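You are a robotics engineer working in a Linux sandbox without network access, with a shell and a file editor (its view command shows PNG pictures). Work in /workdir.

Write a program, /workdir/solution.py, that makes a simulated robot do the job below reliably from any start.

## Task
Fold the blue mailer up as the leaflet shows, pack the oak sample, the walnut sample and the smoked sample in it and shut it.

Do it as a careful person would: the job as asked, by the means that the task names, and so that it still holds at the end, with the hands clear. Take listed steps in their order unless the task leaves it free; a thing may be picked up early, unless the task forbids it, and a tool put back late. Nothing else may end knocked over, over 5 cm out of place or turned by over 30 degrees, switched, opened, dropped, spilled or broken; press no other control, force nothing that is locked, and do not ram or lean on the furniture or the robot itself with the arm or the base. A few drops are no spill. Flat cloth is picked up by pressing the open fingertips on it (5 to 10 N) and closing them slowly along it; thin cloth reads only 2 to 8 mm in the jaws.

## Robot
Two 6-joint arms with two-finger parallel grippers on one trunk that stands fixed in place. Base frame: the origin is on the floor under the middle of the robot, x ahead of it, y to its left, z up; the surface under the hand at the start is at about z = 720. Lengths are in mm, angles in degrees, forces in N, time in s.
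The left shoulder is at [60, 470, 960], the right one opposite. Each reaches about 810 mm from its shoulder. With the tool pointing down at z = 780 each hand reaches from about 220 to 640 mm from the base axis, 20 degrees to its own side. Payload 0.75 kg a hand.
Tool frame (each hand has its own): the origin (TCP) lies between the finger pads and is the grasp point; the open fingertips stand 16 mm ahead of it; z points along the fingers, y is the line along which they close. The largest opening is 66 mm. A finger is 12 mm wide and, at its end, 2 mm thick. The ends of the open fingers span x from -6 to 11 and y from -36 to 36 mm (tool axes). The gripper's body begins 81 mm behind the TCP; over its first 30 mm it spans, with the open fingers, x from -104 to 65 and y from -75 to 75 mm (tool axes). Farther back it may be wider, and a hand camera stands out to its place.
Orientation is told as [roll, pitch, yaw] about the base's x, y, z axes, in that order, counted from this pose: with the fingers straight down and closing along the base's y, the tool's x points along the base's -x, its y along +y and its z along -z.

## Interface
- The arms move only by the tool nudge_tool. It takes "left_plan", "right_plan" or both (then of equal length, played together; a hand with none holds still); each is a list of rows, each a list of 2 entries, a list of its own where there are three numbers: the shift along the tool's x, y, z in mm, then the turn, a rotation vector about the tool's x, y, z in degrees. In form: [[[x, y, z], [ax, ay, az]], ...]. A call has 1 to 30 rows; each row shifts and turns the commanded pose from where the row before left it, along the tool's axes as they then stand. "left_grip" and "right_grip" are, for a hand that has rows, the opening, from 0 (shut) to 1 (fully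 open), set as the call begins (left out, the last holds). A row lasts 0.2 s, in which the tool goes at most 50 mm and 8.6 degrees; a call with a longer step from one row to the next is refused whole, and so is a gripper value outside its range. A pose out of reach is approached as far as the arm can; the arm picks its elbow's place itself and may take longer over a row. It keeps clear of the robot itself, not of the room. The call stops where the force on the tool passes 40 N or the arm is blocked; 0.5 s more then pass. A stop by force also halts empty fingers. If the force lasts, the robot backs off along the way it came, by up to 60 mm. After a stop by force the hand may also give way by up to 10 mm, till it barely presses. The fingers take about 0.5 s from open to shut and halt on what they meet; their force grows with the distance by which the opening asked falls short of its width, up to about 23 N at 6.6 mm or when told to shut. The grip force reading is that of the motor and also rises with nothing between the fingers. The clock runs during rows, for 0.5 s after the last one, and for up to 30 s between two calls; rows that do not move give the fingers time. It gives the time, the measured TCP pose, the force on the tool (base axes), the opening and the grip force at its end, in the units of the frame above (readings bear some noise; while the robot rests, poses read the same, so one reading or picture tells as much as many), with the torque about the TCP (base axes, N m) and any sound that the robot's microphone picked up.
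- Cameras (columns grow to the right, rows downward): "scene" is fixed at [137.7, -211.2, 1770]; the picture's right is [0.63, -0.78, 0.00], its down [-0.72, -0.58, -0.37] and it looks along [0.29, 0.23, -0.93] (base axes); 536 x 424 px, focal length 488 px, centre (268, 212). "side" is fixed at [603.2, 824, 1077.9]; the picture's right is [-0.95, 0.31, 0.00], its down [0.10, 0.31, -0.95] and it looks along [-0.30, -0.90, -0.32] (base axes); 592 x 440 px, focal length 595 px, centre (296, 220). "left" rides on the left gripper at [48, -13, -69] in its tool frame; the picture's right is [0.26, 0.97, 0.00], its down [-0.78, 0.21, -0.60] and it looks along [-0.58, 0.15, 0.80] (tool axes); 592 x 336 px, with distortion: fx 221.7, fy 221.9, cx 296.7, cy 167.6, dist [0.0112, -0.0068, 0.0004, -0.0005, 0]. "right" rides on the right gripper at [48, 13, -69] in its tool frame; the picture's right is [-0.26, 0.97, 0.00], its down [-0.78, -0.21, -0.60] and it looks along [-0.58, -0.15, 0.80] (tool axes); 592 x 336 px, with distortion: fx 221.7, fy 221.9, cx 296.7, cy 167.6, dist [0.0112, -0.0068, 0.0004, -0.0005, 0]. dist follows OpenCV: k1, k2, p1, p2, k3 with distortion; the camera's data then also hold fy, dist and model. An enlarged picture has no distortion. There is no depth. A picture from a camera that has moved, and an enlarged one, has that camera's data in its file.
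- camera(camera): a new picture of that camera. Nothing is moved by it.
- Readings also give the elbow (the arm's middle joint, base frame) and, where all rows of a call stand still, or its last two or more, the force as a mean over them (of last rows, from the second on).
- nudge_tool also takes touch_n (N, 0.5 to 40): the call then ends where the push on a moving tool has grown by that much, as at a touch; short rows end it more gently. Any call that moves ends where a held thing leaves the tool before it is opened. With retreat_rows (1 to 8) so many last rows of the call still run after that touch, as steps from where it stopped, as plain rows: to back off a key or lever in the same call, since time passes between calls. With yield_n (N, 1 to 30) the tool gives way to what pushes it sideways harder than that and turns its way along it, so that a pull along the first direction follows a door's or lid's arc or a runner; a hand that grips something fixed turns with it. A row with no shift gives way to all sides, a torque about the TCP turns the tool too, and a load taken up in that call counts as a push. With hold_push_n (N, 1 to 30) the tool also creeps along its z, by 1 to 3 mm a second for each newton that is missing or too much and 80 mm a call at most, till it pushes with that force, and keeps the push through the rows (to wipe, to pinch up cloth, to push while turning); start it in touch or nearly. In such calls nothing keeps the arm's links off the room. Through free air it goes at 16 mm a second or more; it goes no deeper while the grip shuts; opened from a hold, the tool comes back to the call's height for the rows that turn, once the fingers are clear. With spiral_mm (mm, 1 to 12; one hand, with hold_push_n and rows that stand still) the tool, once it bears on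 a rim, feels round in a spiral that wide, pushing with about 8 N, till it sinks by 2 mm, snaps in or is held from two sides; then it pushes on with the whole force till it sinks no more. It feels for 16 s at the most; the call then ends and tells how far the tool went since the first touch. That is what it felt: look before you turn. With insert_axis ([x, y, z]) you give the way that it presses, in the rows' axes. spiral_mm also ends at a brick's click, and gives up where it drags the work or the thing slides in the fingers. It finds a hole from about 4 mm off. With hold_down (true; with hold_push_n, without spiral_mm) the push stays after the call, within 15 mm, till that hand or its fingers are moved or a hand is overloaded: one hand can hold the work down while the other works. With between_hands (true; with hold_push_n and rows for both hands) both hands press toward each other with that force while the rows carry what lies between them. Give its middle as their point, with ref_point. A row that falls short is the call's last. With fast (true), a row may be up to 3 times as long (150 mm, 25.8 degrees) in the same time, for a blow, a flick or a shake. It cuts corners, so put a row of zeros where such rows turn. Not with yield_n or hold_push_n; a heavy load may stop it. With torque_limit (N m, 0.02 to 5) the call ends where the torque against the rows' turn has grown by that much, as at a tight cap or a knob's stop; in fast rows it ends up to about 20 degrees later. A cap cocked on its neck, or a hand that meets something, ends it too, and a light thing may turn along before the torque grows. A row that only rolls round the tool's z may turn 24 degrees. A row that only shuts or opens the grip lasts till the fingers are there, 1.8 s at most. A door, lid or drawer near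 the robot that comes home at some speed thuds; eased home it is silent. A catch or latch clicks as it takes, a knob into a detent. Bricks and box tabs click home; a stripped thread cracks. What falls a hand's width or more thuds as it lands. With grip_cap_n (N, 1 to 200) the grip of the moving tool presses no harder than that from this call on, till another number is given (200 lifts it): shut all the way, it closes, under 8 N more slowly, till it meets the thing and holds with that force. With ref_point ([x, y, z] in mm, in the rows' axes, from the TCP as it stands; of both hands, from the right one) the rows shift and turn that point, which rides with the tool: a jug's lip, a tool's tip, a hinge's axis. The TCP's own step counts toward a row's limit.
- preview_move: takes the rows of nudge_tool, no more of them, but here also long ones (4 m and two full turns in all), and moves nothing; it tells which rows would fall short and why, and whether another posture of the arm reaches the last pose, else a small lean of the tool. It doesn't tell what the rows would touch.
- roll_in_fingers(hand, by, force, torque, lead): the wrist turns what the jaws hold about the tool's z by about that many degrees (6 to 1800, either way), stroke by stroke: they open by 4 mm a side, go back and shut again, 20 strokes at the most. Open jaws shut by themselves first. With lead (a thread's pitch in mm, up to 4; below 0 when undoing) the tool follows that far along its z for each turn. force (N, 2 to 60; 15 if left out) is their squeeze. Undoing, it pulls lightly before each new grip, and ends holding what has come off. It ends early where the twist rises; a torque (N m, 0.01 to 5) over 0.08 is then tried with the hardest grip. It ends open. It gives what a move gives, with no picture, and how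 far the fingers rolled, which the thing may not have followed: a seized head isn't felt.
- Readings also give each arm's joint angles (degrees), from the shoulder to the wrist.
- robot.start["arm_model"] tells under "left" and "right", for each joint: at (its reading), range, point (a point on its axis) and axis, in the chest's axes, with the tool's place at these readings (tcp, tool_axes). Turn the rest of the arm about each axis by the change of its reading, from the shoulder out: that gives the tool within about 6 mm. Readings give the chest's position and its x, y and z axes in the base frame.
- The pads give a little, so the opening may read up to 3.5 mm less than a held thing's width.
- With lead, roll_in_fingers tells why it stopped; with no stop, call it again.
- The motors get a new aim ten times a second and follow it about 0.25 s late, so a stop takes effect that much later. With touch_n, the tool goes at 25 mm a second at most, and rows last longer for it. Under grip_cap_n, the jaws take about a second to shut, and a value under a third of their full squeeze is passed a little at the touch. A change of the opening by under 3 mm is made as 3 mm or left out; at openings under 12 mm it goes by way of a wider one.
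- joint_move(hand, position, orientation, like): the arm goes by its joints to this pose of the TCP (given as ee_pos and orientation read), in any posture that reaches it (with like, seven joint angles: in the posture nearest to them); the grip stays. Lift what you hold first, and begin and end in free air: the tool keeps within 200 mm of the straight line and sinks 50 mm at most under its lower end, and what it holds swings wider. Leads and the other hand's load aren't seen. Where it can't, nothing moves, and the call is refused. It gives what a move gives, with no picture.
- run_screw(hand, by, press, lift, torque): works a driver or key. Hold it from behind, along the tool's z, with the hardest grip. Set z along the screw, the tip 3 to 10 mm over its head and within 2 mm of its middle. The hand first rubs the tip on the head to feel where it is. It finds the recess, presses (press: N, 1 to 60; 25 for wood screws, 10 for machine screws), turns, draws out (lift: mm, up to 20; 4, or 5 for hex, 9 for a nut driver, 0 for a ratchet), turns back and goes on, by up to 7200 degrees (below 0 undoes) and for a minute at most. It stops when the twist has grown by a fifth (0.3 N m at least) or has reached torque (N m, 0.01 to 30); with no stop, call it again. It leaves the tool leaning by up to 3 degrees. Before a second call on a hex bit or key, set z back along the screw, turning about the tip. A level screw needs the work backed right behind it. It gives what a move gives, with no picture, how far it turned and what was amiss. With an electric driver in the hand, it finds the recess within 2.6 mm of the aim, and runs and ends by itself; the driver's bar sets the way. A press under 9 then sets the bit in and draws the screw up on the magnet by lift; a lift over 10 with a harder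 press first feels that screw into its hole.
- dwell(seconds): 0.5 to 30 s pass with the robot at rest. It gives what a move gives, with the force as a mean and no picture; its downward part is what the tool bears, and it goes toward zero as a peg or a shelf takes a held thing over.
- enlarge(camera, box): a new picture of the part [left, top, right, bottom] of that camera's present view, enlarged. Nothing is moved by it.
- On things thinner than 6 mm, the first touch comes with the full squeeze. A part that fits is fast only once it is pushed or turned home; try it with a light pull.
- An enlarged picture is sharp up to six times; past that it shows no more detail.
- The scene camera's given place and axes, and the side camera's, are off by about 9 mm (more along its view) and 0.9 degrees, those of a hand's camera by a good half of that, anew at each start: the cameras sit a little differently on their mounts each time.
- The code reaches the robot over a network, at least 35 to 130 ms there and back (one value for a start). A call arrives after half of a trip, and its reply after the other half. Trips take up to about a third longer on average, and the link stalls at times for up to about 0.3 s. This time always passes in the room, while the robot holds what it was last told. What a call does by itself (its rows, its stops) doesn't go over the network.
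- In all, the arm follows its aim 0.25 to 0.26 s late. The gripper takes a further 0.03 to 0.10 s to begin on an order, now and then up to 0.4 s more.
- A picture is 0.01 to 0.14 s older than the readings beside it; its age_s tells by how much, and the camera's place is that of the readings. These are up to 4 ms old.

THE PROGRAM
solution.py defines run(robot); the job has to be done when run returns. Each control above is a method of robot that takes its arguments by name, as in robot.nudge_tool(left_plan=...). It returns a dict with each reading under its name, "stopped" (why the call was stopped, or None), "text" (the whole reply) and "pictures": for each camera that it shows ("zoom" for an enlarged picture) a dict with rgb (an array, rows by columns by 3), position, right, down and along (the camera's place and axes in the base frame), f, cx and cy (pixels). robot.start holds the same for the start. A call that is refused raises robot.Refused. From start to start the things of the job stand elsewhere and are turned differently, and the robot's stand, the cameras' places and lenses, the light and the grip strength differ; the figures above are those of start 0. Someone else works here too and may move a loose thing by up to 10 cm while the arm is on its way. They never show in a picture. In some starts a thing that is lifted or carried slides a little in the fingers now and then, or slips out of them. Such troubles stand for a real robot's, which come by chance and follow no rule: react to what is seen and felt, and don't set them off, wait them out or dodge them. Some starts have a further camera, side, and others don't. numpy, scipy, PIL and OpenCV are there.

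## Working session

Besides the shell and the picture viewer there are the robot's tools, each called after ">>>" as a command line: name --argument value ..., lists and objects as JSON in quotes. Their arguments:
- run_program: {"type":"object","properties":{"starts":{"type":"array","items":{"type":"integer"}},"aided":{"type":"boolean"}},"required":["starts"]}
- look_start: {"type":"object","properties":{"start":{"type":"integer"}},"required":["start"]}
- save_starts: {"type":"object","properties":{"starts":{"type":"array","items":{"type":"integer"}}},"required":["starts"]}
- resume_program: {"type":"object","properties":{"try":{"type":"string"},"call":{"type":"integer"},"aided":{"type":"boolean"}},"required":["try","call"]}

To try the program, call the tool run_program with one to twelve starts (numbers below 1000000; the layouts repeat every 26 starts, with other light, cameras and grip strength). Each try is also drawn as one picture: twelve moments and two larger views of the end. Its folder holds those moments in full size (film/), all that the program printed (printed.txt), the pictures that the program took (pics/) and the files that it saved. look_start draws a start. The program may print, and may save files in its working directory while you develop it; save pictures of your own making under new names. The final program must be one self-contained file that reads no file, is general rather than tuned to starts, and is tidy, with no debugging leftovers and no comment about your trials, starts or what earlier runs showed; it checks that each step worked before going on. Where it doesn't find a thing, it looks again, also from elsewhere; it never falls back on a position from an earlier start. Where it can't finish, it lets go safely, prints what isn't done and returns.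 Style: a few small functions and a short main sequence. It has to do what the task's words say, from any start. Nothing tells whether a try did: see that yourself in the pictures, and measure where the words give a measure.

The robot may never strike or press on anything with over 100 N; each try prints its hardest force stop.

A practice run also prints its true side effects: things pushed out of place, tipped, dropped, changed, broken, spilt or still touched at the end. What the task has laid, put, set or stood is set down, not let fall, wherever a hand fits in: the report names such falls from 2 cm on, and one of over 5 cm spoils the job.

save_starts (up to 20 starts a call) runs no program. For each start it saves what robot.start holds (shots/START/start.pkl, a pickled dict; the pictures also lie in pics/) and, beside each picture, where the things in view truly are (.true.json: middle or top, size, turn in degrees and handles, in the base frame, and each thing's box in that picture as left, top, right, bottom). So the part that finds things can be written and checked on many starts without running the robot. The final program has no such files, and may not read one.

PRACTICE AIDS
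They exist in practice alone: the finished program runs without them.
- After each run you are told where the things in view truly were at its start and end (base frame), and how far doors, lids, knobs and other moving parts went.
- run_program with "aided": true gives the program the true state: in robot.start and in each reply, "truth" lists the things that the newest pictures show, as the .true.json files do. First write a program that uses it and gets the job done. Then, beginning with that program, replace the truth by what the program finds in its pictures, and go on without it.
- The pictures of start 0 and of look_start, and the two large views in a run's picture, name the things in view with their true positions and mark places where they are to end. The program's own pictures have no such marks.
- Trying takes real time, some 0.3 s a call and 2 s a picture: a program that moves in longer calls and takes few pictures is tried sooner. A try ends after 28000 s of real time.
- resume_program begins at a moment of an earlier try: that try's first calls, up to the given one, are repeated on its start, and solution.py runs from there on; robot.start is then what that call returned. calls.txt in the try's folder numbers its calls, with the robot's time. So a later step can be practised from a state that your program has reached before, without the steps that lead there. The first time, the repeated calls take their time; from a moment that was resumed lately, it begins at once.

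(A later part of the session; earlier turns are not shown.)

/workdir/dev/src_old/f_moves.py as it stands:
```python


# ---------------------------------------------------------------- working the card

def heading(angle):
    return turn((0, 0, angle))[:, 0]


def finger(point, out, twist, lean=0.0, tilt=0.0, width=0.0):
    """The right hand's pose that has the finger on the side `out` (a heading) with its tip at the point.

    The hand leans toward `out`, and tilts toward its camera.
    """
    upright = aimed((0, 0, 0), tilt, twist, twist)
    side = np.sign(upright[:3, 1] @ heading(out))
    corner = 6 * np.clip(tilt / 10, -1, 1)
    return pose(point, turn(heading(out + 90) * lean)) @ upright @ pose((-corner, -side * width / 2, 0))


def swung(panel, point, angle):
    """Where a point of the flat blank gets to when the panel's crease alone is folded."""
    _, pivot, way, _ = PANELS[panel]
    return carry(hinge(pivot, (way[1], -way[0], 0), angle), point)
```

```bash
cd /workdir; cat src/a_geometry.py src/b_arms.py src/f_moves.py
```

```text
"""Fold the blue mailer as its leaflet shows, pack the three wood samples and shut it.

Lengths are in mm, angles in degrees, poses are 4 x 4 matrices. The mailer's frame lies on
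the table under the middle of its floor: u to the right, v toward the lid, w up.
"""
from contextlib import suppress
from copy import copy
from functools import partial
from itertools import product

import cv2
import numpy as np
from scipy import ndimage
from scipy.optimize import least_squares, linear_sum_assignment
from scipy.spatial import cKDTree
from scipy.spatial.transform import Rotation

TABLE = 720.0
CARD = 3.0
HANDS = {"left": -1, "right": 1}


class Trouble(Exception):
    """A step that did not work."""


class Slip(Trouble):
    """The robot stopped because what lay between its fingers gave way."""


# ---------------------------------------------------------------- geometry

def unit(vector):
    vector = np.asarray(vector, float)
    return vector / np.linalg.norm(vector)


def turn(vector):
    """The rotation matrix of a rotation vector in degrees."""
    return cv2.Rodrigues(np.radians(np.asarray(vector, float)))[0]


def turn_vector(matrix):
    return np.degrees(Rotation.from_matrix(matrix[:3, :3]).as_rotvec())


def pose(position=(0, 0, 0), rotation=np.eye(3)):
    matrix = np.eye(4)
    matrix[:3, :3], matrix[:3, 3] = rotation, position
    return matrix


def flat_pose(x, y, yaw, z=TABLE):
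    return pose((x, y, z), turn((0, 0, yaw)))


def yaw_of(matrix):
    return np.degrees(np.arctan2(matrix[1, 0], matrix[0, 0]))


def hinge(point, axis, angle):
    rotation = turn(np.asarray(axis) * angle)
    return pose(point - rotation @ point, rotation)


def inverse(matrix):
    return np.linalg.inv(matrix)


def carry(matrix, points):
    return np.asarray(points, float) @ matrix[:3, :3].T + matrix[:3, 3]


def between(a, b, share):
    swing = turn_vector(a[:3, :3].T @ b[:3, :3])
    return pose(a[:3, 3] + (b[:3, 3] - a[:3, 3]) * share, a[:3, :3] @ turn(swing * share))


def gap(a, b):
    """Distance and angle between two poses."""
    return np.linalg.norm(a[:3, 3] - b[:3, 3]), np.linalg.norm(turn_vector(a[:3, :3].T @ b[:3, :3]))


def wrap(angle, period=360):
    return (angle + period / 2) % period - period / 2


def heading(angle):
    return turn((0, 0, angle))[:, 0]


def shift(matrix, x=0.0, y=0.0, z=0.0):
    return pose((x, y, z)) @ matrix


def block(xs, ys, zs):
    return np.array([(x, y, z) for x in xs for y in ys for z in zs], float)


def inside(outline, points):
    """Which points of a plane lie within an outline."""
    a, b = outline[:, None], np.roll(outline, -1, axis=0)[:, None]
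    spans = (a[..., 1] > points[:, 1]) != (b[..., 1] > points[:, 1])
    crossing = a[..., 0] + (points[:, 1] - a[..., 1]) * (b - a)[..., 0] / ((b - a)[..., 1] + 1e-9)
    return (spans & (crossing > points[:, 0])).sum(axis=0) % 2 == 1


# ---------------------------------------------------------------- the arms

TIP = pose((2.5, 0, 16))                                # middle of the fingertips' edge, from the TCP
JOINTS = [0, 1, 3, 4, 5, 6]                             # the readings that are real joints
FRICTION = np.array([0.25, 0.68, 0.42, 0.2, 0.25, 0.2])  # how far each joint trails its command
SOFTNESS = np.array([0.85, 0.29, 0.4, 2.5, 0.95, 3.5])   # how far each joint gives, degrees per N m
PACE = np.array([3.6, 3.6, 4.5, 7, 7, 7])                # degrees a row, for one joint alone
OPENING = 66.0


class Arm:
    """One arm's model. Poses are those of the fingertips as they truly stand."""

    def __init__(self, name, start):
        model, chest = start["arm_model"][name], np.array(start["chest position"])
        self.name = name
        self.rest = np.array(model["at"])[JOINTS]
        self.limits = np.array(model["range"])[JOINTS]
        self.points = np.array(model["point"])[JOINTS] + chest
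        self.axes = [unit(axis) for axis in np.array(model["axis"])[JOINTS]]
        tool_axes = Rotation.from_matrix(np.array(model["tool_axes"]).T).as_matrix()
        self.tool = pose(model["tcp"] + chest, tool_axes)
        self.offset = np.zeros(6)                       # true minus read joint angles
        self.lag = np.array([FRICTION, -FRICTION])      # read minus commanded, going down and going up
        self.read(start)
        self.mount = inverse(self.chain(self.joints)[0]) @ camera_pose(start["pictures"][name])
        self.adopt()

    def chain(self, joints):
        """The TCP's pose and the joints' points and axes."""
        motion, points, axes = np.eye(4), [], []
        for point, axis, angle in zip(self.points, self.axes, joints - self.rest):
            points.append(carry(motion, point))
            axes.append(motion[:3, :3] @ axis)
            motion = motion @ hinge(point, axis, angle)
        return motion @ self.tool, np.array(points), np.array(axes)

    def solve(self, target, joints):
        """The joint angles near the given ones that put the TCP at the target, or None."""
        joints = np.array(joints, float)
        for _ in range(40):
            now, points, axes = self.chain(joints)
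            error = np.r_[target[:3, 3] - now[:3, 3], turn_vector(target[:3, :3] @ now[:3, :3].T)]
            if np.abs(error).max() < 0.01:
                return joints
            jacobian = np.vstack([np.radians(np.cross(axes, now[:3, 3] - points).T), axes.T])
            step = np.linalg.solve(jacobian.T @ jacobian + 1e-4 * np.eye(6), jacobian.T @ error)
            joints += step * min(1, 15 / np.abs(step).max())
        return None

    def joints_for(self, tip, near):
        """The joint angles near the given ones for the fingertips, or None. The last roll may fall a little short."""
        joints = self.solve(tip @ inverse(TIP), near + self.offset)
        if joints is None:
            return None
        allowed = np.clip(joints - self.offset, self.limits[:, 0] + 2, self.limits[:, 1] - 2)
        short = np.abs(joints - self.offset - allowed)
        return allowed if short[:5].max() < 0.01 and short[5] < 12 and allowed[2] > 18 else None

    def posture(self, tip):
        """The joint angles that put the fingertips there with the wrist bent its usual way, or None."""
        for roll in (-90, 0, 90):
            joints = self.solve(tip @ inverse(TIP), self.rest * (1, 1, 1, 0, 1, 0) + (0, 0, 0, 0, 0, roll))
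            if joints is not None:
                if joints[4] < 0:
                    joints = joints * (1, 1, 1, 1, -1, 1) + (0, 0, 0, 180, 0, 180)
                joints = self.joints_for(tip, wrap(joints) - self.offset)
            if joints is not None:
                return joints
        return None

    def reaches(self, tip):
        joints = self.posture(tip)
        return joints is not None and joints[4] > 13

    def read(self, reply):
        angles = reply[self.name + "_orientation"]
        rotation = Rotation.from_euler("xyz", angles, degrees=True).as_matrix() @ np.diag([-1, 1, -1])
        coarse = np.array(reply[self.name + "_joint angles"])[JOINTS]
        fine = self.solve(pose(reply[self.name + "_ee_pos"], rotation), coarse)
        self.joints = coarse if fine is None or np.abs(fine - coarse).max() > 0.3 else fine
        self.width = reply[self.name + "_width"]
        self.force = np.array(reply[self.name + "_contact_force"])

    def adopt(self):
        """Take the place where the arm stands as its goal and its command."""
        self.goal, self.command = self.joints.copy(), self.joints.copy()
        self.drive, self.trim, self.push = np.zeros(6), np.zeros(6), np.zeros(3)

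    def tip(self, joints=None):
        return self.chain((self.joints if joints is None else joints) + self.offset)[0] @ TIP

    def aim(self):
        return self.tip(self.goal)

    def levers(self, joints):
        tool, points, axes = self.chain(joints)
        return np.cross(axes, (tool @ TIP)[:3, 3] - points)

    def step_to(self, joints, push):
        """The step that brings the joints there, leading each by what friction and the wanted push hold back."""
        self.drive = np.clip(self.drive + (joints - self.goal) / 0.06, -1, 1)
        self.trim *= np.exp(-np.abs(joints - self.goal))
        share = (self.drive + 1) / 2
        command = joints + self.trim - (self.lag[0] * (1 - share) + self.lag[1] * share)
        command += SOFTNESS * (self.levers(joints) @ push) / 1000
        step = inverse(self.chain(self.command)[0]) @ self.chain(command)[0]
        self.goal, self.command, self.push = joints, command, push
        return step

    def learn(self):
        """Learn the joints' friction from what they, at rest in free air, miss of their goal."""
        for joint in np.flatnonzero(np.abs(self.drive) == 1):
            self.lag[int(self.drive[joint] > 0), joint] -= 0.15 * np.clip(self.goal - self.joints, -1, 1)[joint]

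    def resync(self):
        """If the arm, at rest in free air, stands far off its goal, its command is not what it was taken for."""
        if np.abs(self.goal - self.joints).max() > 1.5:
            self.command = self.command + self.joints - self.goal
            self.goal = self.joints.copy()

    def correct(self):
        """Drive on the joints that are to blame for the fingertips' error."""
        levers = np.radians(np.linalg.norm(self.levers(self.joints), axis=1))
        miss = np.clip(self.goal - self.joints, -1, 1)
        for joint in np.flatnonzero(np.abs(miss) * levers > 0.5):
            if miss[joint] * self.drive[joint] > 0.99 * abs(miss[joint]):
                self.trim[joint] += 0.7 * miss[joint]
            else:
                self.drive[joint], self.trim[joint] = np.sign(miss[joint]), 0


class Rig:
    """The robot: moves its fingertips along paths and takes pictures."""

    def __init__(self, robot):
        self.robot = robot
        self.arms = {name: Arm(name, robot.start) for name in HANDS}
        self.heard = ""

    def send(self, steps, grips, **options):
        """Play the hands' steps together, as rows that are short enough."""
        rows = {name: [] for name in steps}
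        for together in zip(*steps.values()):
            parts = int(np.max([np.divide(gap(np.eye(4), step), (49, 8.4)) for step in together])) + 1
            for name, step in zip(steps, together):
                marks = [between(np.eye(4), step, part / parts) for part in range(parts + 1)]
                rows[name] += [[row[:3, 3].tolist(), turn_vector(row).tolist()]
                               for row in inverse(marks[:-1]) @ marks[1:]]
        for first in range(0, max(map(len, rows.values())), 30):
            arguments = {name + "_plan": own[first:first + 30] for name, own in rows.items()}
            arguments.update({name + "_grip": width / OPENING for name, width in grips.items()})
            self.take(self.robot.nudge_tool(**arguments, **options))

    def take(self, reply):
        self.heard += reply["text"]
        for arm in self.arms.values():
            arm.read(reply)
        if reply["stopped"]:
            for arm in self.arms.values():
                arm.adopt()
            raise (Slip if "left the tool" in reply["stopped"] else Trouble)(reply["stopped"])

    def move(self, paths, speed=20.0, grips=None, pushes=None):
        """Take each hand through its poses, all hands in step; speed is in mm a row.

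        pushes gives, for a hand, the force (N, base axes) that it is to put on the work at each pose.
        """
        paths = {name: np.reshape(path, (-1, 4, 4)) for name, path in paths.items()}
        pushes = {name: np.reshape((pushes or {}).get(name, arm.push), (-1, 3)) for name, arm in self.arms.items()}
        tracks = {name: [(self.arms[name].goal, self.arms[name].push)] for name in paths}
        last = {name: arm.aim() for name, arm in self.arms.items()}
        for index in range(max(len(path) for path in paths.values())):
            goals = {name: path[min(index, len(path) - 1)] for name, path in paths.items()}
            gaps = np.array([gap(last[name], goals[name]) for name in paths])
            count = int(np.ceil(max(gaps[:, 0].max() / speed, gaps[:, 1].max() / min(5, speed / 2), 0.5)))
            for name, track in tracks.items():
                forces = np.linspace(track[-1][1], pushes[name][min(index, len(pushes[name]) - 1)], count + 1)
                for step in range(1, count + 1):
                    joints = self.arms[name].joints_for(between(last[name], goals[name], step / count), track[-1][0])
                    if joints is None:
                        raise Trouble(f"the {name} hand cannot reach {goals[name][:3, 3].round()}")
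                    track.append((joints, forces[step]))
            last |= goals
        try:
            self.send({name: [self.arms[name].step_to(*step) for step in track[1:]]
                       for name, track in tracks.items()}, grips or {})
        except Slip:
            self.move(last, speed, grips, {name: push[-1] for name, push in pushes.items()})

    def travel(self, tips, grips=None):
        """Take hands through free air by their joints."""
        goals = {name: self.arms[name].posture(tip) for name, tip in tips.items()}
        if any(goal is None for goal in goals.values()):
            raise Trouble("a hand cannot reach its place")
        count = int(max(np.abs((goal - self.arms[name].goal) / PACE).sum() for name, goal in goals.items())) + 2
        self.send({name: [self.arms[name].step_to(joints, np.zeros(3))
                          for joints in np.linspace(self.arms[name].goal, goal, count)[1:]]
                   for name, goal in goals.items()}, grips or {})

    def press(self, name, force):
        """From now on the hand pushes with this force (N, base axes) on what it touches."""
        arm = self.arms[name]
        self.move({name: [arm.aim()] * 2}, pushes={name: [(arm.push + force) / 2, force]})

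    def insist(self, name, way, most):
        """Push harder along a way, with `most` N at the most, till the fingertips are at their goal."""
        arm = self.arms[name]
        give = np.radians(SOFTNESS) @ (arm.levers(arm.goal) @ way) ** 2 / 1000
        for _ in range(5):
            short, spare = (arm.aim() - arm.tip())[:3, 3] @ way, most - arm.push @ way
            if short < 0.8 or spare < 0.1:
                break
            self.press(name, arm.push + way * min(short / give, spare))

    def grip(self, widths, rows=3, **options):
        self.send({name: [np.eye(4)] * rows for name in widths}, widths, **options)

    def settle(self, *names, within=1.2):
        """Bring hands that are in free air exactly to their goals."""
        for name in names:
            self.arms[name].learn()
        for _ in range(5):
            off = [self.arms[name] for name in names if gap(self.arms[name].tip(), self.arms[name].aim())[0] > within]
            if not off:
                return
            for arm in off:
                arm.correct()
            self.send({arm.name: [arm.step_to(arm.goal, arm.push)] for arm in off}, {})

    def picture(self, camera, box=None):
        if box is None:
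            reply = self.robot.camera(camera=camera)
        else:
            reply = self.robot.enlarge(camera=camera, box=[float(edge) for edge in box])
        return next(iter(reply["pictures"].values()))


def camera_pose(picture):
    axes = np.column_stack([picture["right"], picture["down"], picture["along"]])
    return pose(picture["position"], Rotation.from_matrix(axes).as_matrix())


# ---------------------------------------------------------------- a hand at work

NEAR = flat_pose(312, -10, -90)                         # where the blank's far edge is in reach
FAR = flat_pose(396, -5, -90)                           # where its near edge is clear of the robot's stand
BENCH = flat_pose(375, -5, -90)                         # where the mailer stands for the rest of the work
STILL = (0, 0, 0)


def aimed(position, lean=0.0, toward=0.0, twist=0.0):
    """A fingertip pose in the mailer's frame, for the right hand.

    Upright and untwisted, the fingers close along v with the camera on the right. The hand then leans by
    `lean` in the direction `toward` (0: right, 90: toward the lid).
    """
    return pose(position, turn(heading(toward + 90) * lean) @ turn((0, 0, twist)) @ np.diag([1.0, -1, -1]))


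def finger(point, out, twist, lean=0.0, tilt=0.0, width=0.0):
    """The right hand's pose that has the finger on the side `out` (a heading) with its tip at the point.

    The hand leans toward `out`, and tilts toward its camera.
    """
    upright = aimed((0, 0, 0), tilt, twist, twist)
    side = np.sign(upright[:3, 1] @ heading(out))
    corner = 6 * np.clip(tilt / 10, -1, 1)
    return pose(point, turn(heading(out + 90) * lean)) @ upright @ pose((-corner, -side * width / 2, 0))


def swung(panel, point, angle):
    """Where a point of the flat blank gets to when the panel's crease alone is folded."""
    _, pivot, way, _ = PANELS[panel]
    return carry(hinge(pivot, (way[1], -way[0], 0), angle), point)


def cos(angle):
    return np.cos(np.radians(angle))


def sin(angle):
    return np.sin(np.radians(angle))


HOME = aimed((260, -20, 160), 15)
VIEWPOINTS = [HOME, aimed((190, -80, 190), 12, -45, -45), aimed((210, 70, 200), 15, 20, 30)]


class Hand:
    """One hand. Poses and forces are given in the mailer's frame as for the right hand, and mirrored for the left."""

    def __init__(self, name, eyes):
        self.name, self.eyes, self.rig, self.arm = name, eyes, eyes.rig, eyes.rig.arms[name]
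        self.other = None

    @property
    def folds(self):
        return self.eyes.mailer.folds

    def frame(self, panel, folds=None):
        """What takes a panel's points from the flat blank to the mailer's frame, with some creases folded anew."""
        return Mailer(np.eye(4), self.folds | (folds or {})).frames()[panel]

    def mirrored(self, matrix):
        side = HANDS[self.name]
        return np.diag([side, 1, 1, 1]) @ matrix @ np.diag([1, side, 1, 1])

    def placed(self, matrix, place=None):
        return (self.eyes.mailer.place if place is None else place) @ self.mirrored(matrix)

    def force(self, push):
        return (np.array(push, float) * (HANDS[self.name], 1, 1)) @ self.eyes.mailer.place[:3, :3].T

    def at(self):
        return self.mirrored(inverse(self.eyes.mailer.place) @ self.arm.tip())

    def go(self, path, speed=20, push=None, width=None):
        """Go through poses along straight lines."""
        self.rig.move({self.name: self.placed(np.array(path))}, speed, None if width is None else {self.name: width},
                      None if push is None else {self.name: self.force(push)})

    def sweep(self, pose_at, start, end, speed=10, push_at=lambda angle: STILL, step=10):
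        """Follow a crease from one angle to another."""
        angles = np.linspace(start, end, int(abs(end - start) / step) + 2)[1:]
        self.go([pose_at(angle) for angle in angles], speed, [push_at(angle) for angle in angles])

    def fly(self, matrix, width=None, place=None):
        self.rig.travel({self.name: self.placed(matrix, place)}, None if width is None else {self.name: width})

    def press(self, push):
        self.rig.press(self.name, self.force(push))

    def insist(self, way, most):
        self.rig.insist(self.name, self.force(unit(way)), most)

    def grip(self, width, rows=4, **options):
        self.rig.grip({self.name: width}, rows, **options)

    def settle(self, within=1.2):
        self.rig.settle(self.name, within=within)

    def wait(self, seconds=5):
        """Keep still: card takes a fold better the longer it is held."""
        self.rig.take(self.rig.robot.dwell(seconds=seconds))

    def back_off(self, distance, height):
        """Stop pushing, draw back along the fingers and then go up."""
        self.press(STILL)
        drawn = self.arm.aim() @ pose((0, 0, -distance))
        self.rig.move({self.name: [drawn, shift(drawn, z=max(TABLE + height - drawn[2, 3], 0))]}, 12)

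    def home(self):
        self.fly(HOME, OPENING, BENCH)
        self.arm.resync()

    def withdraw(self):
        """Let go and get clear, wherever the hand is."""
        self.press(STILL)
        self.grip(min(self.arm.width + 12, OPENING), grip_cap_n=200)
        self.back_off(70, 90)
        here = self.at()
        if here[0, 3] < 200:
            self.go(shift(here, x=200 - here[0, 3]))
        self.home()

    def stand_at(self, viewpoint):
        if gap(self.arm.aim(), self.placed(viewpoint, BENCH))[0] > 1 or self.arm.width < OPENING - 3:
            self.fly(viewpoint, OPENING, BENCH)

    def look(self, expected=None, spread=20):
        """Find the mailer again; expected gives the angles that some creases should now have."""
        eyes, expected = self.eyes, expected or {}
        guesses = [eyes.mailer.bent(expected), eyes.mailer] if expected else [eyes.mailer]
        loose = {name: (min(angle, self.folds[name]) - spread, max(angle, self.folds[name]) + spread)
                 for name, angle in expected.items()}
        for count, distance in ((len(guesses), 40), (2, 160), (3, 160)):
            views = []
            for viewpoint in VIEWPOINTS[:count]:
                self.stand_at(viewpoint)
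                views.append(eyes.view(self.name))
            self.stand_at(HOME)
            if eyes.follow([eyes.overview(guesses, distance)] + views, guesses, loose, distance):
                return
        raise Trouble("the mailer cannot be made out")

    def attempt(self, action, *arguments):
        """Do something; if the robot stops over it, get clear. Tells whether it ran through."""
        held = self.other.arm.aim(), self.other.arm.push
        try:
            action(self, *arguments)
            return True
        except Trouble as trouble:
            print(f"{action.__name__.replace('_', ' ')}: {trouble}")
            self.rig.move({self.other.name: held[0]}, 5, pushes={self.other.name: held[1]})
            self.withdraw()
            return False

    def fold(self, action, expected, least, tries=4):
        """Repeat an action, which is told how often it has failed, till the first expected crease rests folded."""
        crease = next(iter(expected))
        for failures in range(tries):
            if self.folds[crease] < least:
                self.attempt(action, failures)
                self.look(expected)
        if self.folds[crease] < least:
            raise Trouble(f"the {crease} rests at {self.folds[crease]:.0f} degrees")


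def both_fly(hands, matrix):
    hands[0].rig.travel({hand.name: hand.placed(matrix, BENCH) for hand in hands},
                        {hand.name: OPENING for hand in hands})


# ---------------------------------------------------------------- calibrating

SIGHTS = [aimed((40, 10, 55), twist=-45), aimed((100, 30, 70)), aimed((110, 30, 70), 30), aimed((150, 20, 70), 45),
          aimed((110, 30, 80), 30, 0, -60), aimed((80, 30, 90), 20, 60, -80), aimed((60, 0, 70), twist=-90),
          aimed((70, 20, 80), 10, 0, 50)]
ASIDE = aimed((330, -20, 220), 10)


def find_blank(hands):
    """The scene camera's view of the blank, with the arms out of its way."""
    for aside in (ASIDE, aimed((420, -80, 300), 10), aimed((300, 90, 120), 20)):
        both_fly(hands, aside)
        view = hands[0].eyes.find_blank()
        if view:
            return view
    raise Trouble("the blank is not in sight")


def find_fingertips(hand):
    """Show the fingertips to their camera, before the blue of the blank."""
    for lean, u, v, twist in product((10, 30), (40, 0, 100, 160), (10, 50, 90, -20), (-90, 0)):
        over = aimed((u, v, 50), lean, 0, twist)
        tip = hand.placed(over)
        eye, around = (tip @ inverse(TIP) @ hand.arm.mount)[:3, 3], carry(tip, block((-6, 16), (-46, 46), (0,)))
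        backed = np.isfinite(hand.eyes.mailer.covers(eye, around)).all()
        if backed and tip[0, 3] > 285 and hand.arm.reaches(tip):
            hand.fly(over)
            if hand.eyes.find_fingertips(hand.name):
                return True
    return False


def sight_blank(hand):
    """Look at the blank from many postures. Tells whether enough of them showed it."""
    x, y = hand.eyes.mailer.place[:2, 3]
    place, seen = flat_pose(np.clip(x + 10, 325, 345), np.clip(y, -45, 45), -90), 0
    for height in (130, 180):
        hand.fly(aimed((60, 10, height), twist=-45), OPENING, place)
        if hand.eyes.sight(hand.name):
            if find_fingertips(hand):
                for sight in SIGHTS:
                    hand.fly(sight, place=place)
                    hand.settle(3)
                    seen += hand.eyes.sight(hand.name)
            break
    hand.fly(ASIDE, place=BENCH)
    return seen >= 5


def calibrate(left, right):
    """Find out where the fingertips and the cameras truly are, with the flat blank as the gauge."""
    eyes = left.eyes
    for _ in range(4):
        find_blank((left, right))
        first, eyes.sightings = eyes.mailer.place, []
        if sight_blank(left) and sight_blank(right) and np.median(eyes.calibrate()) < 2:
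            place = eyes.mailer.place
            view = find_blank((left, right))
            distance, angle = gap(first, eyes.mailer.place)
            if distance < 2.5 and angle < 0.8:
                view.camera = place @ inverse(eyes.mailer.place) @ view.camera
                eyes.mailer, eyes.scene = Mailer(place), view
                view = eyes.overview([eyes.mailer], 30)
                if locate_camera(view, eyes.mailer, place[:3, 3], (10, 1.2)) > 0.6:
                    eyes.scene.camera = view.camera
                    return
    raise Trouble("the arms cannot be calibrated on the blank")
```

```bash
cd /workdir; ls runs/059_start56 | head -80; tail -30 runs/059_start56/log.txt | cut -c1-260; cat dev/x.py dev/hook.py
```

```text
all.txt
calls.txt
ck_0.pkl
ck_126.pkl
ck_133.pkl
ck_135.pkl
ck_145.pkl
ck_155.pkl
ck_167.pkl
ck_198.pkl
ck_200.pkl
ck_210.pkl
ck_222.pkl
ck_252.pkl
ck_254.pkl
ck_266.pkl
ck_287.pkl
ck_289.pkl
ck_299.pkl
ck_307.pkl
ck_340.pkl
ck_342.pkl
ck_354.pkl
ck_369.pkl
ck_385.pkl
ck_392.pkl
ck_404.pkl
ck_419.pkl
ck_434.pkl
ck_447.pkl
ck_470.pkl
ck_500.pkl
ck_514.pkl
ck_537.pkl
ck_567.pkl
ck_576.pkl
ck_599.pkl
ck_608.pkl
ck_630.pkl
ck_639.pkl
ck_64.pkl
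ck_667.pkl
ck_67.pkl
ck_670.pkl
ck_694.pkl
ck_702.pkl
ck_718.pkl
ck_724.pkl
ck_736.pkl
ck_752.pkl
ck_758.pkl
ck_766.pkl
ck_780.pkl
ck_814.pkl
ck_824.pkl
ck_95.pkl
film
film.png
log.txt
look_126.pkl
look_135.pkl
look_145.pkl
look_155.pkl
look_167.pkl
look_198.pkl
look_200.pkl
look_210.pkl
look_222.pkl
look_252.pkl
look_254.pkl
look_266.pkl
look_287.pkl
look_289.pkl
look_299.pkl
look_307.pkl
look_340.pkl
look_342.pkl
look_354.pkl
look_369.pkl
look_385.pkl
           T(373,-3,-89.0 tilt 0) bw=89 fw=90 lfe=89 liw=98 rbe=89 rfe=90 riw=98 rlw=90 row=90 rwt=81
#758 t1694 look ok E(381,-2,-89.2) front=90 back=90 tuck=68 lfe=90 lbe=90 lw=90 lo=90 lt=88 li=92 rfe=90 rbe=90 rw=91 ro=90 rt=88 ri=92 | 518/625 0.7s
           T(373,-3,-89.0 tilt 0) lbe=89 lfe=90 liw=98 llw=90 low=90 lwt=81 rfe=90 riw=98 rlw=90 row=90 rwt=81
== #758 t1694 real 1060 step 11 shutting the lid
#766 t1707 look ok E(382,0,-90.2) front=90 back=89 tuck=67 lfe=90 lbe=90 lw=92 lo=90 lt=88 li=92 rfe=90 rbe=90 rw=89 ro=90 rt=88 ri=92 | 443/536 0.8s
           T(373,-3,-89.0 tilt 0) bw=89 fw=90 lbe=89 lfe=89 liw=84 llw=90 low=90 lwt=95 riw=98 tf=69
#766 t1707 right crease_lid 0
      hold err [ 0.4  3.1 -5.1] F [3.  0.5 4.1]
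#772 snap hold T(369,-4,-92.0 tilt 0) fw=90 lbe=90 lfe=89 liw=84 llw=90 low=90 lwt=95 lid=75 rlw=90 rwt=81 tf=69
#780 t1748 look ok E(377,0,-92.6) front=90 back=91 lid=44 tuck=68 lfe=90 lbe=90 lw=92 lo=90 lt=88 li=92 rfe=90 rbe=90 rw=87 ro=90 rt=88 ri=92 | 441/571 3.6s lid 158/180 tuck 30/35
           T(369,-4,-92.0 tilt 0) bw=91 fw=90 lbe=90 lfe=89 liw=84 llw=90 low=90 lwt=95 lid=44 rlw=90 tf=69
#780 t1748 right tuck_in 0
   #796 stopped in row 1 (right hand): the held thing left the tool; the commanded pose is now the measured one
PRINT tuck in: stopped in row 1 (right hand): the held thing left the tool; the commanded pose is now the measured one
#814 t1813 look ok E(385,5,-87.8) front=90 back=91 lid=43 tuck=71 lfe=90 lbe=90 lw=93 lo=90 lt=88 li=92 rfe=90 rbe=90 rw=86 ro=90 rt=88 ri=92 | 482/678 3.5s lid 152/175 tuck 70/79
           T(375,1,-87.0 tilt 0) lbe=89 lfe=89 liw=84 llw=90 low=90 lwt=95 rfe=90 riw=98 rlw=90 row=90 rwt=81 tf=72
#824 t1831 look ok E(385,6,-89.2) front=90 back=91 lid=42 tuck=73 lfe=90 lbe=90 lw=93 lo=90 lt=88 li=92 rfe=90 rbe=90 rw=83 ro=90 rt=88 ri=92 | 331/447 0.8s
           T(375,1,-87.0 tilt 0) bw=89 fw=90 lbe=89 lfe=89 liw=84 llw=90 low=90 lwt=95 lid=44 rlw=90 tf=72
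#824 t1831 right tuck_in 1
   #839 stopped in row 6 (right hand): the held thing left the tool; the commanded pose is now the measured one
      hold err [ 4.5  0.4 -0.5] F [-3.3 -4.9 15.1]
#848 snap hold T(377,4,-85.0 tilt 0) fw=89 lbe=89 lfe=89 liw=87 llw=90 low=90 lwt=92 lid=92 rfe=90 rwt=81 tf=88
#862 t1906 look FAIL E(345,69,-78.9) front=90 back=93 lid=65 tuck=79 lfe=90 lbe=90 lw=93 lo=90 lt=88 li=92 rfe=90 rbe=90 rw=83 ro=90 rt=88 ri=92 | 43/418 2.7s lid 10/114 tuck 33/60
           T(310,171,-154.0 tilt 0) bw=91 fw=89 lbe=90 lfe=89 liw=84 llw=90 low=90 lwt=95 lid=91 rwt=81 tf=88
#867 t1920 look FAIL E(326,170,-133.7) front=90 back=91 lid=84 tuck=95 lfe=90 lbe=90 lw=93 lo=90 lt=88 li=92 rfe=90 rbe=90 rw=83 ro=90 rt=88 ri=92 | 140/634 2.6s lid 28/137 tuck 3/46
           T(310,171,-154.0 tilt 0) bw=91 fw=89 lbe=90 lfe=89 liw=84 llw=90 low=90 lwt=95 lid=91 rwt=81 tf=88
#875 t1942 look FAIL E(318,169,-136.5) front=90 back=90 lid=91 tuck=91 lfe=90 lbe=90 lw=93 lo=90 lt=88 li=92 rfe=90 rbe=90 rw=83 ro=90 rt=88 ri=92 | 194/887 3.9s lid 35/156 tuck 0/0
           T(310,171,-154.0 tilt 0) bw=91 fw=89 lbe=90 lfe=89 liw=84 llw=90 low=90 lwt=95 lid=91 rwt=81 tf=88
PRINT Stopped, because the mailer cannot be made out. Not done: shutting the lid
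== end #885 t1961 real 1243
SNAP=True

# ---- dev hooks
import pickle, os, time, traceback, builtins, gzip
from PIL import Image as _Image
_out=open('log.txt','w'); _all=open('all.txt','w'); _n=[0]; _S={}
def say(*a):
    with np.printoptions(precision=1,suppress=True,linewidth=200): builtins.print(*a,file=_out,flush=True)
def print(*a,**k):
    builtins.print(*a,**k); say('PRINT',*a)
def _short(n): return ''.join(w[0] for w in n.split()) if ' ' in n else n
class Spy:
    def __init__(s,r): s._r=r; s.start=r.start; s.Refused=r.Refused; s.truth={}; s.when={}; s.calls=0; s.clock=0; s.fmax=0; s.note(r.start)
    def note(s,r):
        s.clock=r.get('clock',s.clock)
        if r.get('pictures') and r.get('truth') is not None:
            for t in r['truth']: s.truth[t['name']]=t; s.when[t['name']]=s.clock
    def __getattr__(s,k):
        def f(**kw):
            r=getattr(s._r,k)(**kw); s.calls+=1; s.note(r)
            if k not in('camera','enlarge') and 'eyes' in _S:
                fs=[f for f in traceback.extract_stack()[:-1] if f.name not in('send','take','move','travel','go','fly','sweep','press','grip','settle','_wait2','wait')]
                e=_S['eyes']; P=inverse(e.mailer.place); o='#%d t%.0f %s:%d'%(s.calls,s.clock,fs[-1].name,fs[-1].lineno)
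                for n,a in e.rig.arms.items():
                    a.read(r); t=(P@a.tip())[:3,3]; g=(P@a.aim())[:3,3]
                    o+=' | %s%s at%s err%s push%s F%s w%.1f'%(n[0].upper(),'*' if n+'_plan' in kw else ' ',t.round(0).astype(int).tolist(),(t-g).round(1).tolist(),(P[:3,:3]@a.push).round(0).astype(int).tolist(),(P[:3,:3]@a.force).round(0).astype(int).tolist(),a.width)
                builtins.print(o.replace(', ',','),file=_all,flush=True)
            t=[l for l in r.get('text','').split('\n') if l and not l.startswith(('stops so far','left_','right_','chest','clock','left joints','right joints'))]
            if t and k not in('camera','enlarge'): say('   #%d'%s.calls,*[x[:160] for x in t])
            return r
        return f
    def folds(s): return {n[12:]:t['now'] for n,t in s.truth.items() if 'now' in t and n.startswith('blue mailer')}
def overlay(view,mailer=None,reach=4):
    im=view.rgb.astype(np.uint8).copy()
    cs,_=cv2.findContours(view.hidden,cv2.RETR_LIST,cv2.CHAIN_APPROX_NONE); cv2.drawContours(im,cs,-1,(255,0,255),1)
    if mailer is not None:
        e=Edges(view,mailer,reach); P=view.pixels(e.points(mailer.frames()))
        for p,sh,fo in zip(P,e.shown,e.found):
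            if sh: cv2.circle(im,tuple(int(x) for x in p*16),14,(0,255,0) if fo else (255,0,0),-1,cv2.LINE_AA,4)
    return im
def keep(im,tag):
    _n[0]+=1; _Image.fromarray(im).save('v%03d_%s.jpg'%(_n[0],tag.replace(' ','_')),quality=90)
def snap(tag,half=170,cams=('side',),at=(0,0,50)):
    rig=_S['eyes'].rig; mailer=_S['eyes'].mailer
    for cam in cams:
        if cam in HANDS: keep(rig.picture(cam)['rgb'],tag); continue
        if cam not in _S['start']['pictures']: cam='scene'
        p=_S['start']['pictures'][cam]
        v=View(p,camera_pose(p)); P=carry(mailer.place,at); q=v.pixels(P); H,W=p['rgb'].shape[:2]
        h=min(half*p['f']/np.linalg.norm(P-p['position']),H/2); w=h*W/H; x=np.clip(q[0],w,W-w); y=np.clip(q[1],h,H-h)
        keep(rig.picture(cam,[x-w,y-h,x+w,y+h])['rgb'],'%d_%s'%(rig.robot.calls,tag))
    say('#%d snap'%rig.robot.calls,tag,_truth())
def _truth():
    spy=_S['spy']; t=spy.truth.get('blue mailer')
    if not t: return ''
    return 'T(%.0f,%.0f,%.1f tilt %.0f) '%(*t['centre'][:2],t['yaw'],t['tilt'])+' '.join('%s=%.0f'%(_short(n[12:]),x['now']) for n,x in sorted(spy.truth.items()) if 'now' in x and n.startswith('blue mailer') and abs(x['now'])>2 and spy.clock-spy.when[n]<_S.get('age',1.5))
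def _pack(v): return dict(v.__dict__,rgb=v.rgb.astype(np.uint8),blue=None,card=None)
def _unpack(d):
    v=View.__new__(View); v.__dict__.update(d); v.rgb=v.rgb.astype(np.float32); v.blue=300*(v.rgb[...,2]-v.rgb[...,0])/(v.rgb[...,2]+v.rgb[...,0]+40); v.card=blue_evidence(v.blue,v.hidden==0); return v
def checkpoint(tag=''):
    e=_S['eyes']; spy=_S['spy']
    st=dict(arms={n:a.__dict__ for n,a in e.rig.arms.items()},eyes={k:v for k,v in e.__dict__.items() if k not in('rig','mailer','scene')},scene=_pack(e.scene),mailer=e.mailer.__dict__,calls=spy.calls,origin=_S['origin'],step=_S.get('step'))
    pickle.dump(st,open('ck_%d.pkl'%spy.calls,'wb'))
_follow=Eyes.follow
def _follow2(self,views,guesses,loose,distance):
    guess=guesses[0]; spy=_S['spy']; t0=time.process_time(); ok=_follow(self,views,guesses,loose,distance); dt=time.process_time()-t0; vs,m=_S['fit']
    pickle.dump(dict(views=[_pack(v) for v in views],guess=guess.__dict__,before=guesses[-1].__dict__,loose=loose,distance=distance,fit=m.__dict__,locked=set(self.locked),truth={n:t for n,t in spy.truth.items() if spy.clock-spy.when[n]<9},ok=ok),open('look_%d.pkl'%spy.calls,'wb'))
    views=vs; ims=[overlay(v,m) for v in views[:3]]; h=340; keep(np.hstack([cv2.resize(i,(i.shape[1]*h//i.shape[0],h),interpolation=cv2.INTER_AREA) for i in ims]),'%d_look'%spy.calls)
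    say('#%d t%.0f look %s E(%.0f,%.0f,%.1f)'%(spy.calls,spy.clock,'ok' if ok else 'FAIL',*m.place[:2,3],yaw_of(m.place)),' '.join('%s=%.0f'%(_short(n),a) for n,a in m.folds.items() if abs(a)>2),'| %d/%d %.1fs'%(*tally(views,m),dt),*['%s %d/%d'%(_short(n),*tally(views,m,hanging_on(n,loose))) for n in loose])
    _S['age']=9 if loose else 1.5
    if spy.truth: say('          ',_truth())
    _S['age']=1.5
    if ok: checkpoint()
    return ok
Eyes.follow=_follow2
_fit=fit_mailer
def fit_mailer(*a,**k): _S['fit']=_fit(*a,**k); return _S['fit']
_attempt=Hand.attempt
def _attempt2(self,action,*a):
    say('#%d t%.0f %s %s'%(_S['spy'].calls,_S['spy'].clock,self.name,action.__name__),*[x for x in a if isinstance(x,(int,str))]); return _attempt(self,action,*a)
Hand.attempt=_attempt2
_wait=Hand.wait
def _wait2(self,seconds=5):
    _wait(self,seconds); say('      hold err',(self.at()-self.mirrored(inverse(self.eyes.mailer.place)@self.arm.aim()))[:3,3],'F',self.arm.force)
    if SNAP: snap('hold')
Hand.wait=_wait2
_fs=find_samples
def find_samples(views,woods):
    spy=_S['spy']; t0=time.process_time(); r=_fs(views,woods)
    pickle.dump(dict(views=[_pack(v) for v in views],woods=woods,truth=spy.truth),open('survey_%d.pkl'%spy.calls,'wb'))
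    say('#%d samples %.1fs'%(spy.calls,time.process_time()-t0),*['%s(%.0f,%.0f,%.0f)'%(w,*t[:2,3],yaw_of(t)) for w,t in r.items()],'T',*['%s(%.0f,%.0f,%.0f)'%(w,*spy.truth[w+' sample']['centre'][:2],spy.truth[w+' sample']['yaw']) for w in WOODS if w+' sample' in spy.truth]); return r
_ms=measure_sample
def measure_sample(view,top,distance):
    spy=_S['spy']; r=_ms(view,top,distance); im=overlay(view)
    if r is not None: cv2.polylines(im,[view.pixels(carry(r,[(-42,-20,0),(42,-20,0),(42,20,0),(-42,20,0)])).astype(np.int32)],True,(0,255,0),1)
    keep(im,'%d_sample'%spy.calls); pickle.dump(dict(view=_pack(view),top=top,distance=distance,truth=spy.truth),open('measure_%d.pkl'%spy.calls,'wb'))
    say('#%d measure'%spy.calls,None if r is None else np.r_[r[:3,3],yaw_of(r)],'guess',np.r_[top[:3,3],yaw_of(top)],*['T%s'%np.r_[t['centre'],t['yaw']].round(1).tolist() for n,t in spy.truth.items() if n.endswith('sample') and np.linalg.norm(t['centre']-top[:3,3])<35]); return r
_sight=Eyes.sight
def _sight2(self,name):
    ok=_sight(self,name); say('   #%d sight'%_S['spy'].calls,name,ok,*([self.calibrate(),self.rig.arms[name].offset] if not ok or sum(s[0]==name for s in self.sightings)==9 else [])) if not ok or sum(s[0]==name for s in self.sightings)==9 else 0; return ok
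Eyes.sight=_sight2
_ff=Eyes.find_fingertips
def _ff2(self,name):
    m=self.rig.arms[name].mount; ok=_ff(self,name); say('   #%d tips'%_S['spy'].calls,name,ok,(self.rig.arms[name].mount-m)[:3,3]); return ok
Eyes.find_fingertips=_ff2
def _stepper(name,f,k):
    def g(l,r):
        _S['step']=k; say('== #%d t%.0f real %.0f step %d %s'%(_S['spy'].calls,_S['spy'].clock,time.time()-_S['t0'],k,name)); checkpoint(); f(l,r)
    return g
STEPS=[(n,_stepper(n,f,k)) for k,(n,f) in enumerate(STEPS)]
SNAP=False; RESUME=None; FIRST=None; UPTO=None; NEXT=None
_run=run; _Eyes=Eyes
def run(robot):
    global Eyes,STEPS
    spy=_S['spy']=Spy(robot); _S['t0']=time.time(); first=0
    if RESUME:
        import glob
        d=glob.glob('/workdir/runs/%03d_start%s'%(RESUME[0],RESUME[2] if len(RESUME)>2 else '*'))[0]; st=pickle.load(open(d+'/ck_%d.pkl'%RESUME[1],'rb')); _S['origin']=st['origin']
        spy.start=pickle.load(open(glob.glob('/workdir/runs/*/start_%s.pkl'%st['origin'])[0],'rb')); spy.calls=st['calls']; first=st['step'] if NEXT is None else NEXT; _S['step']=st['step']
    else:
        _S['origin']='%d'%(time.time()*1000); pickle.dump(dict(robot.start),open('start_%s.pkl'%_S['origin'],'wb'))
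    _S['start']=spy.start
    def make(rig):
        e=_S['eyes']=_Eyes(rig)
        if RESUME:
            for n,a in rig.arms.items(): a.__dict__.update(st['arms'][n])
            e.__dict__.update(st['eyes']); e.scene=_unpack(st['scene']); e.mailer=Mailer(st['mailer']['place'],st['mailer']['folds'])
        return e
    Eyes=make; STEPS=([('dev',FIRST)] if FIRST else [])+STEPS[first:UPTO]
    try: _run(spy)
    except Exception: say(traceback.format_exc()); raise
    say('== end #%d t%.0f real %.0f'%(spy.calls,spy.clock,time.time()-_S['t0']))
```

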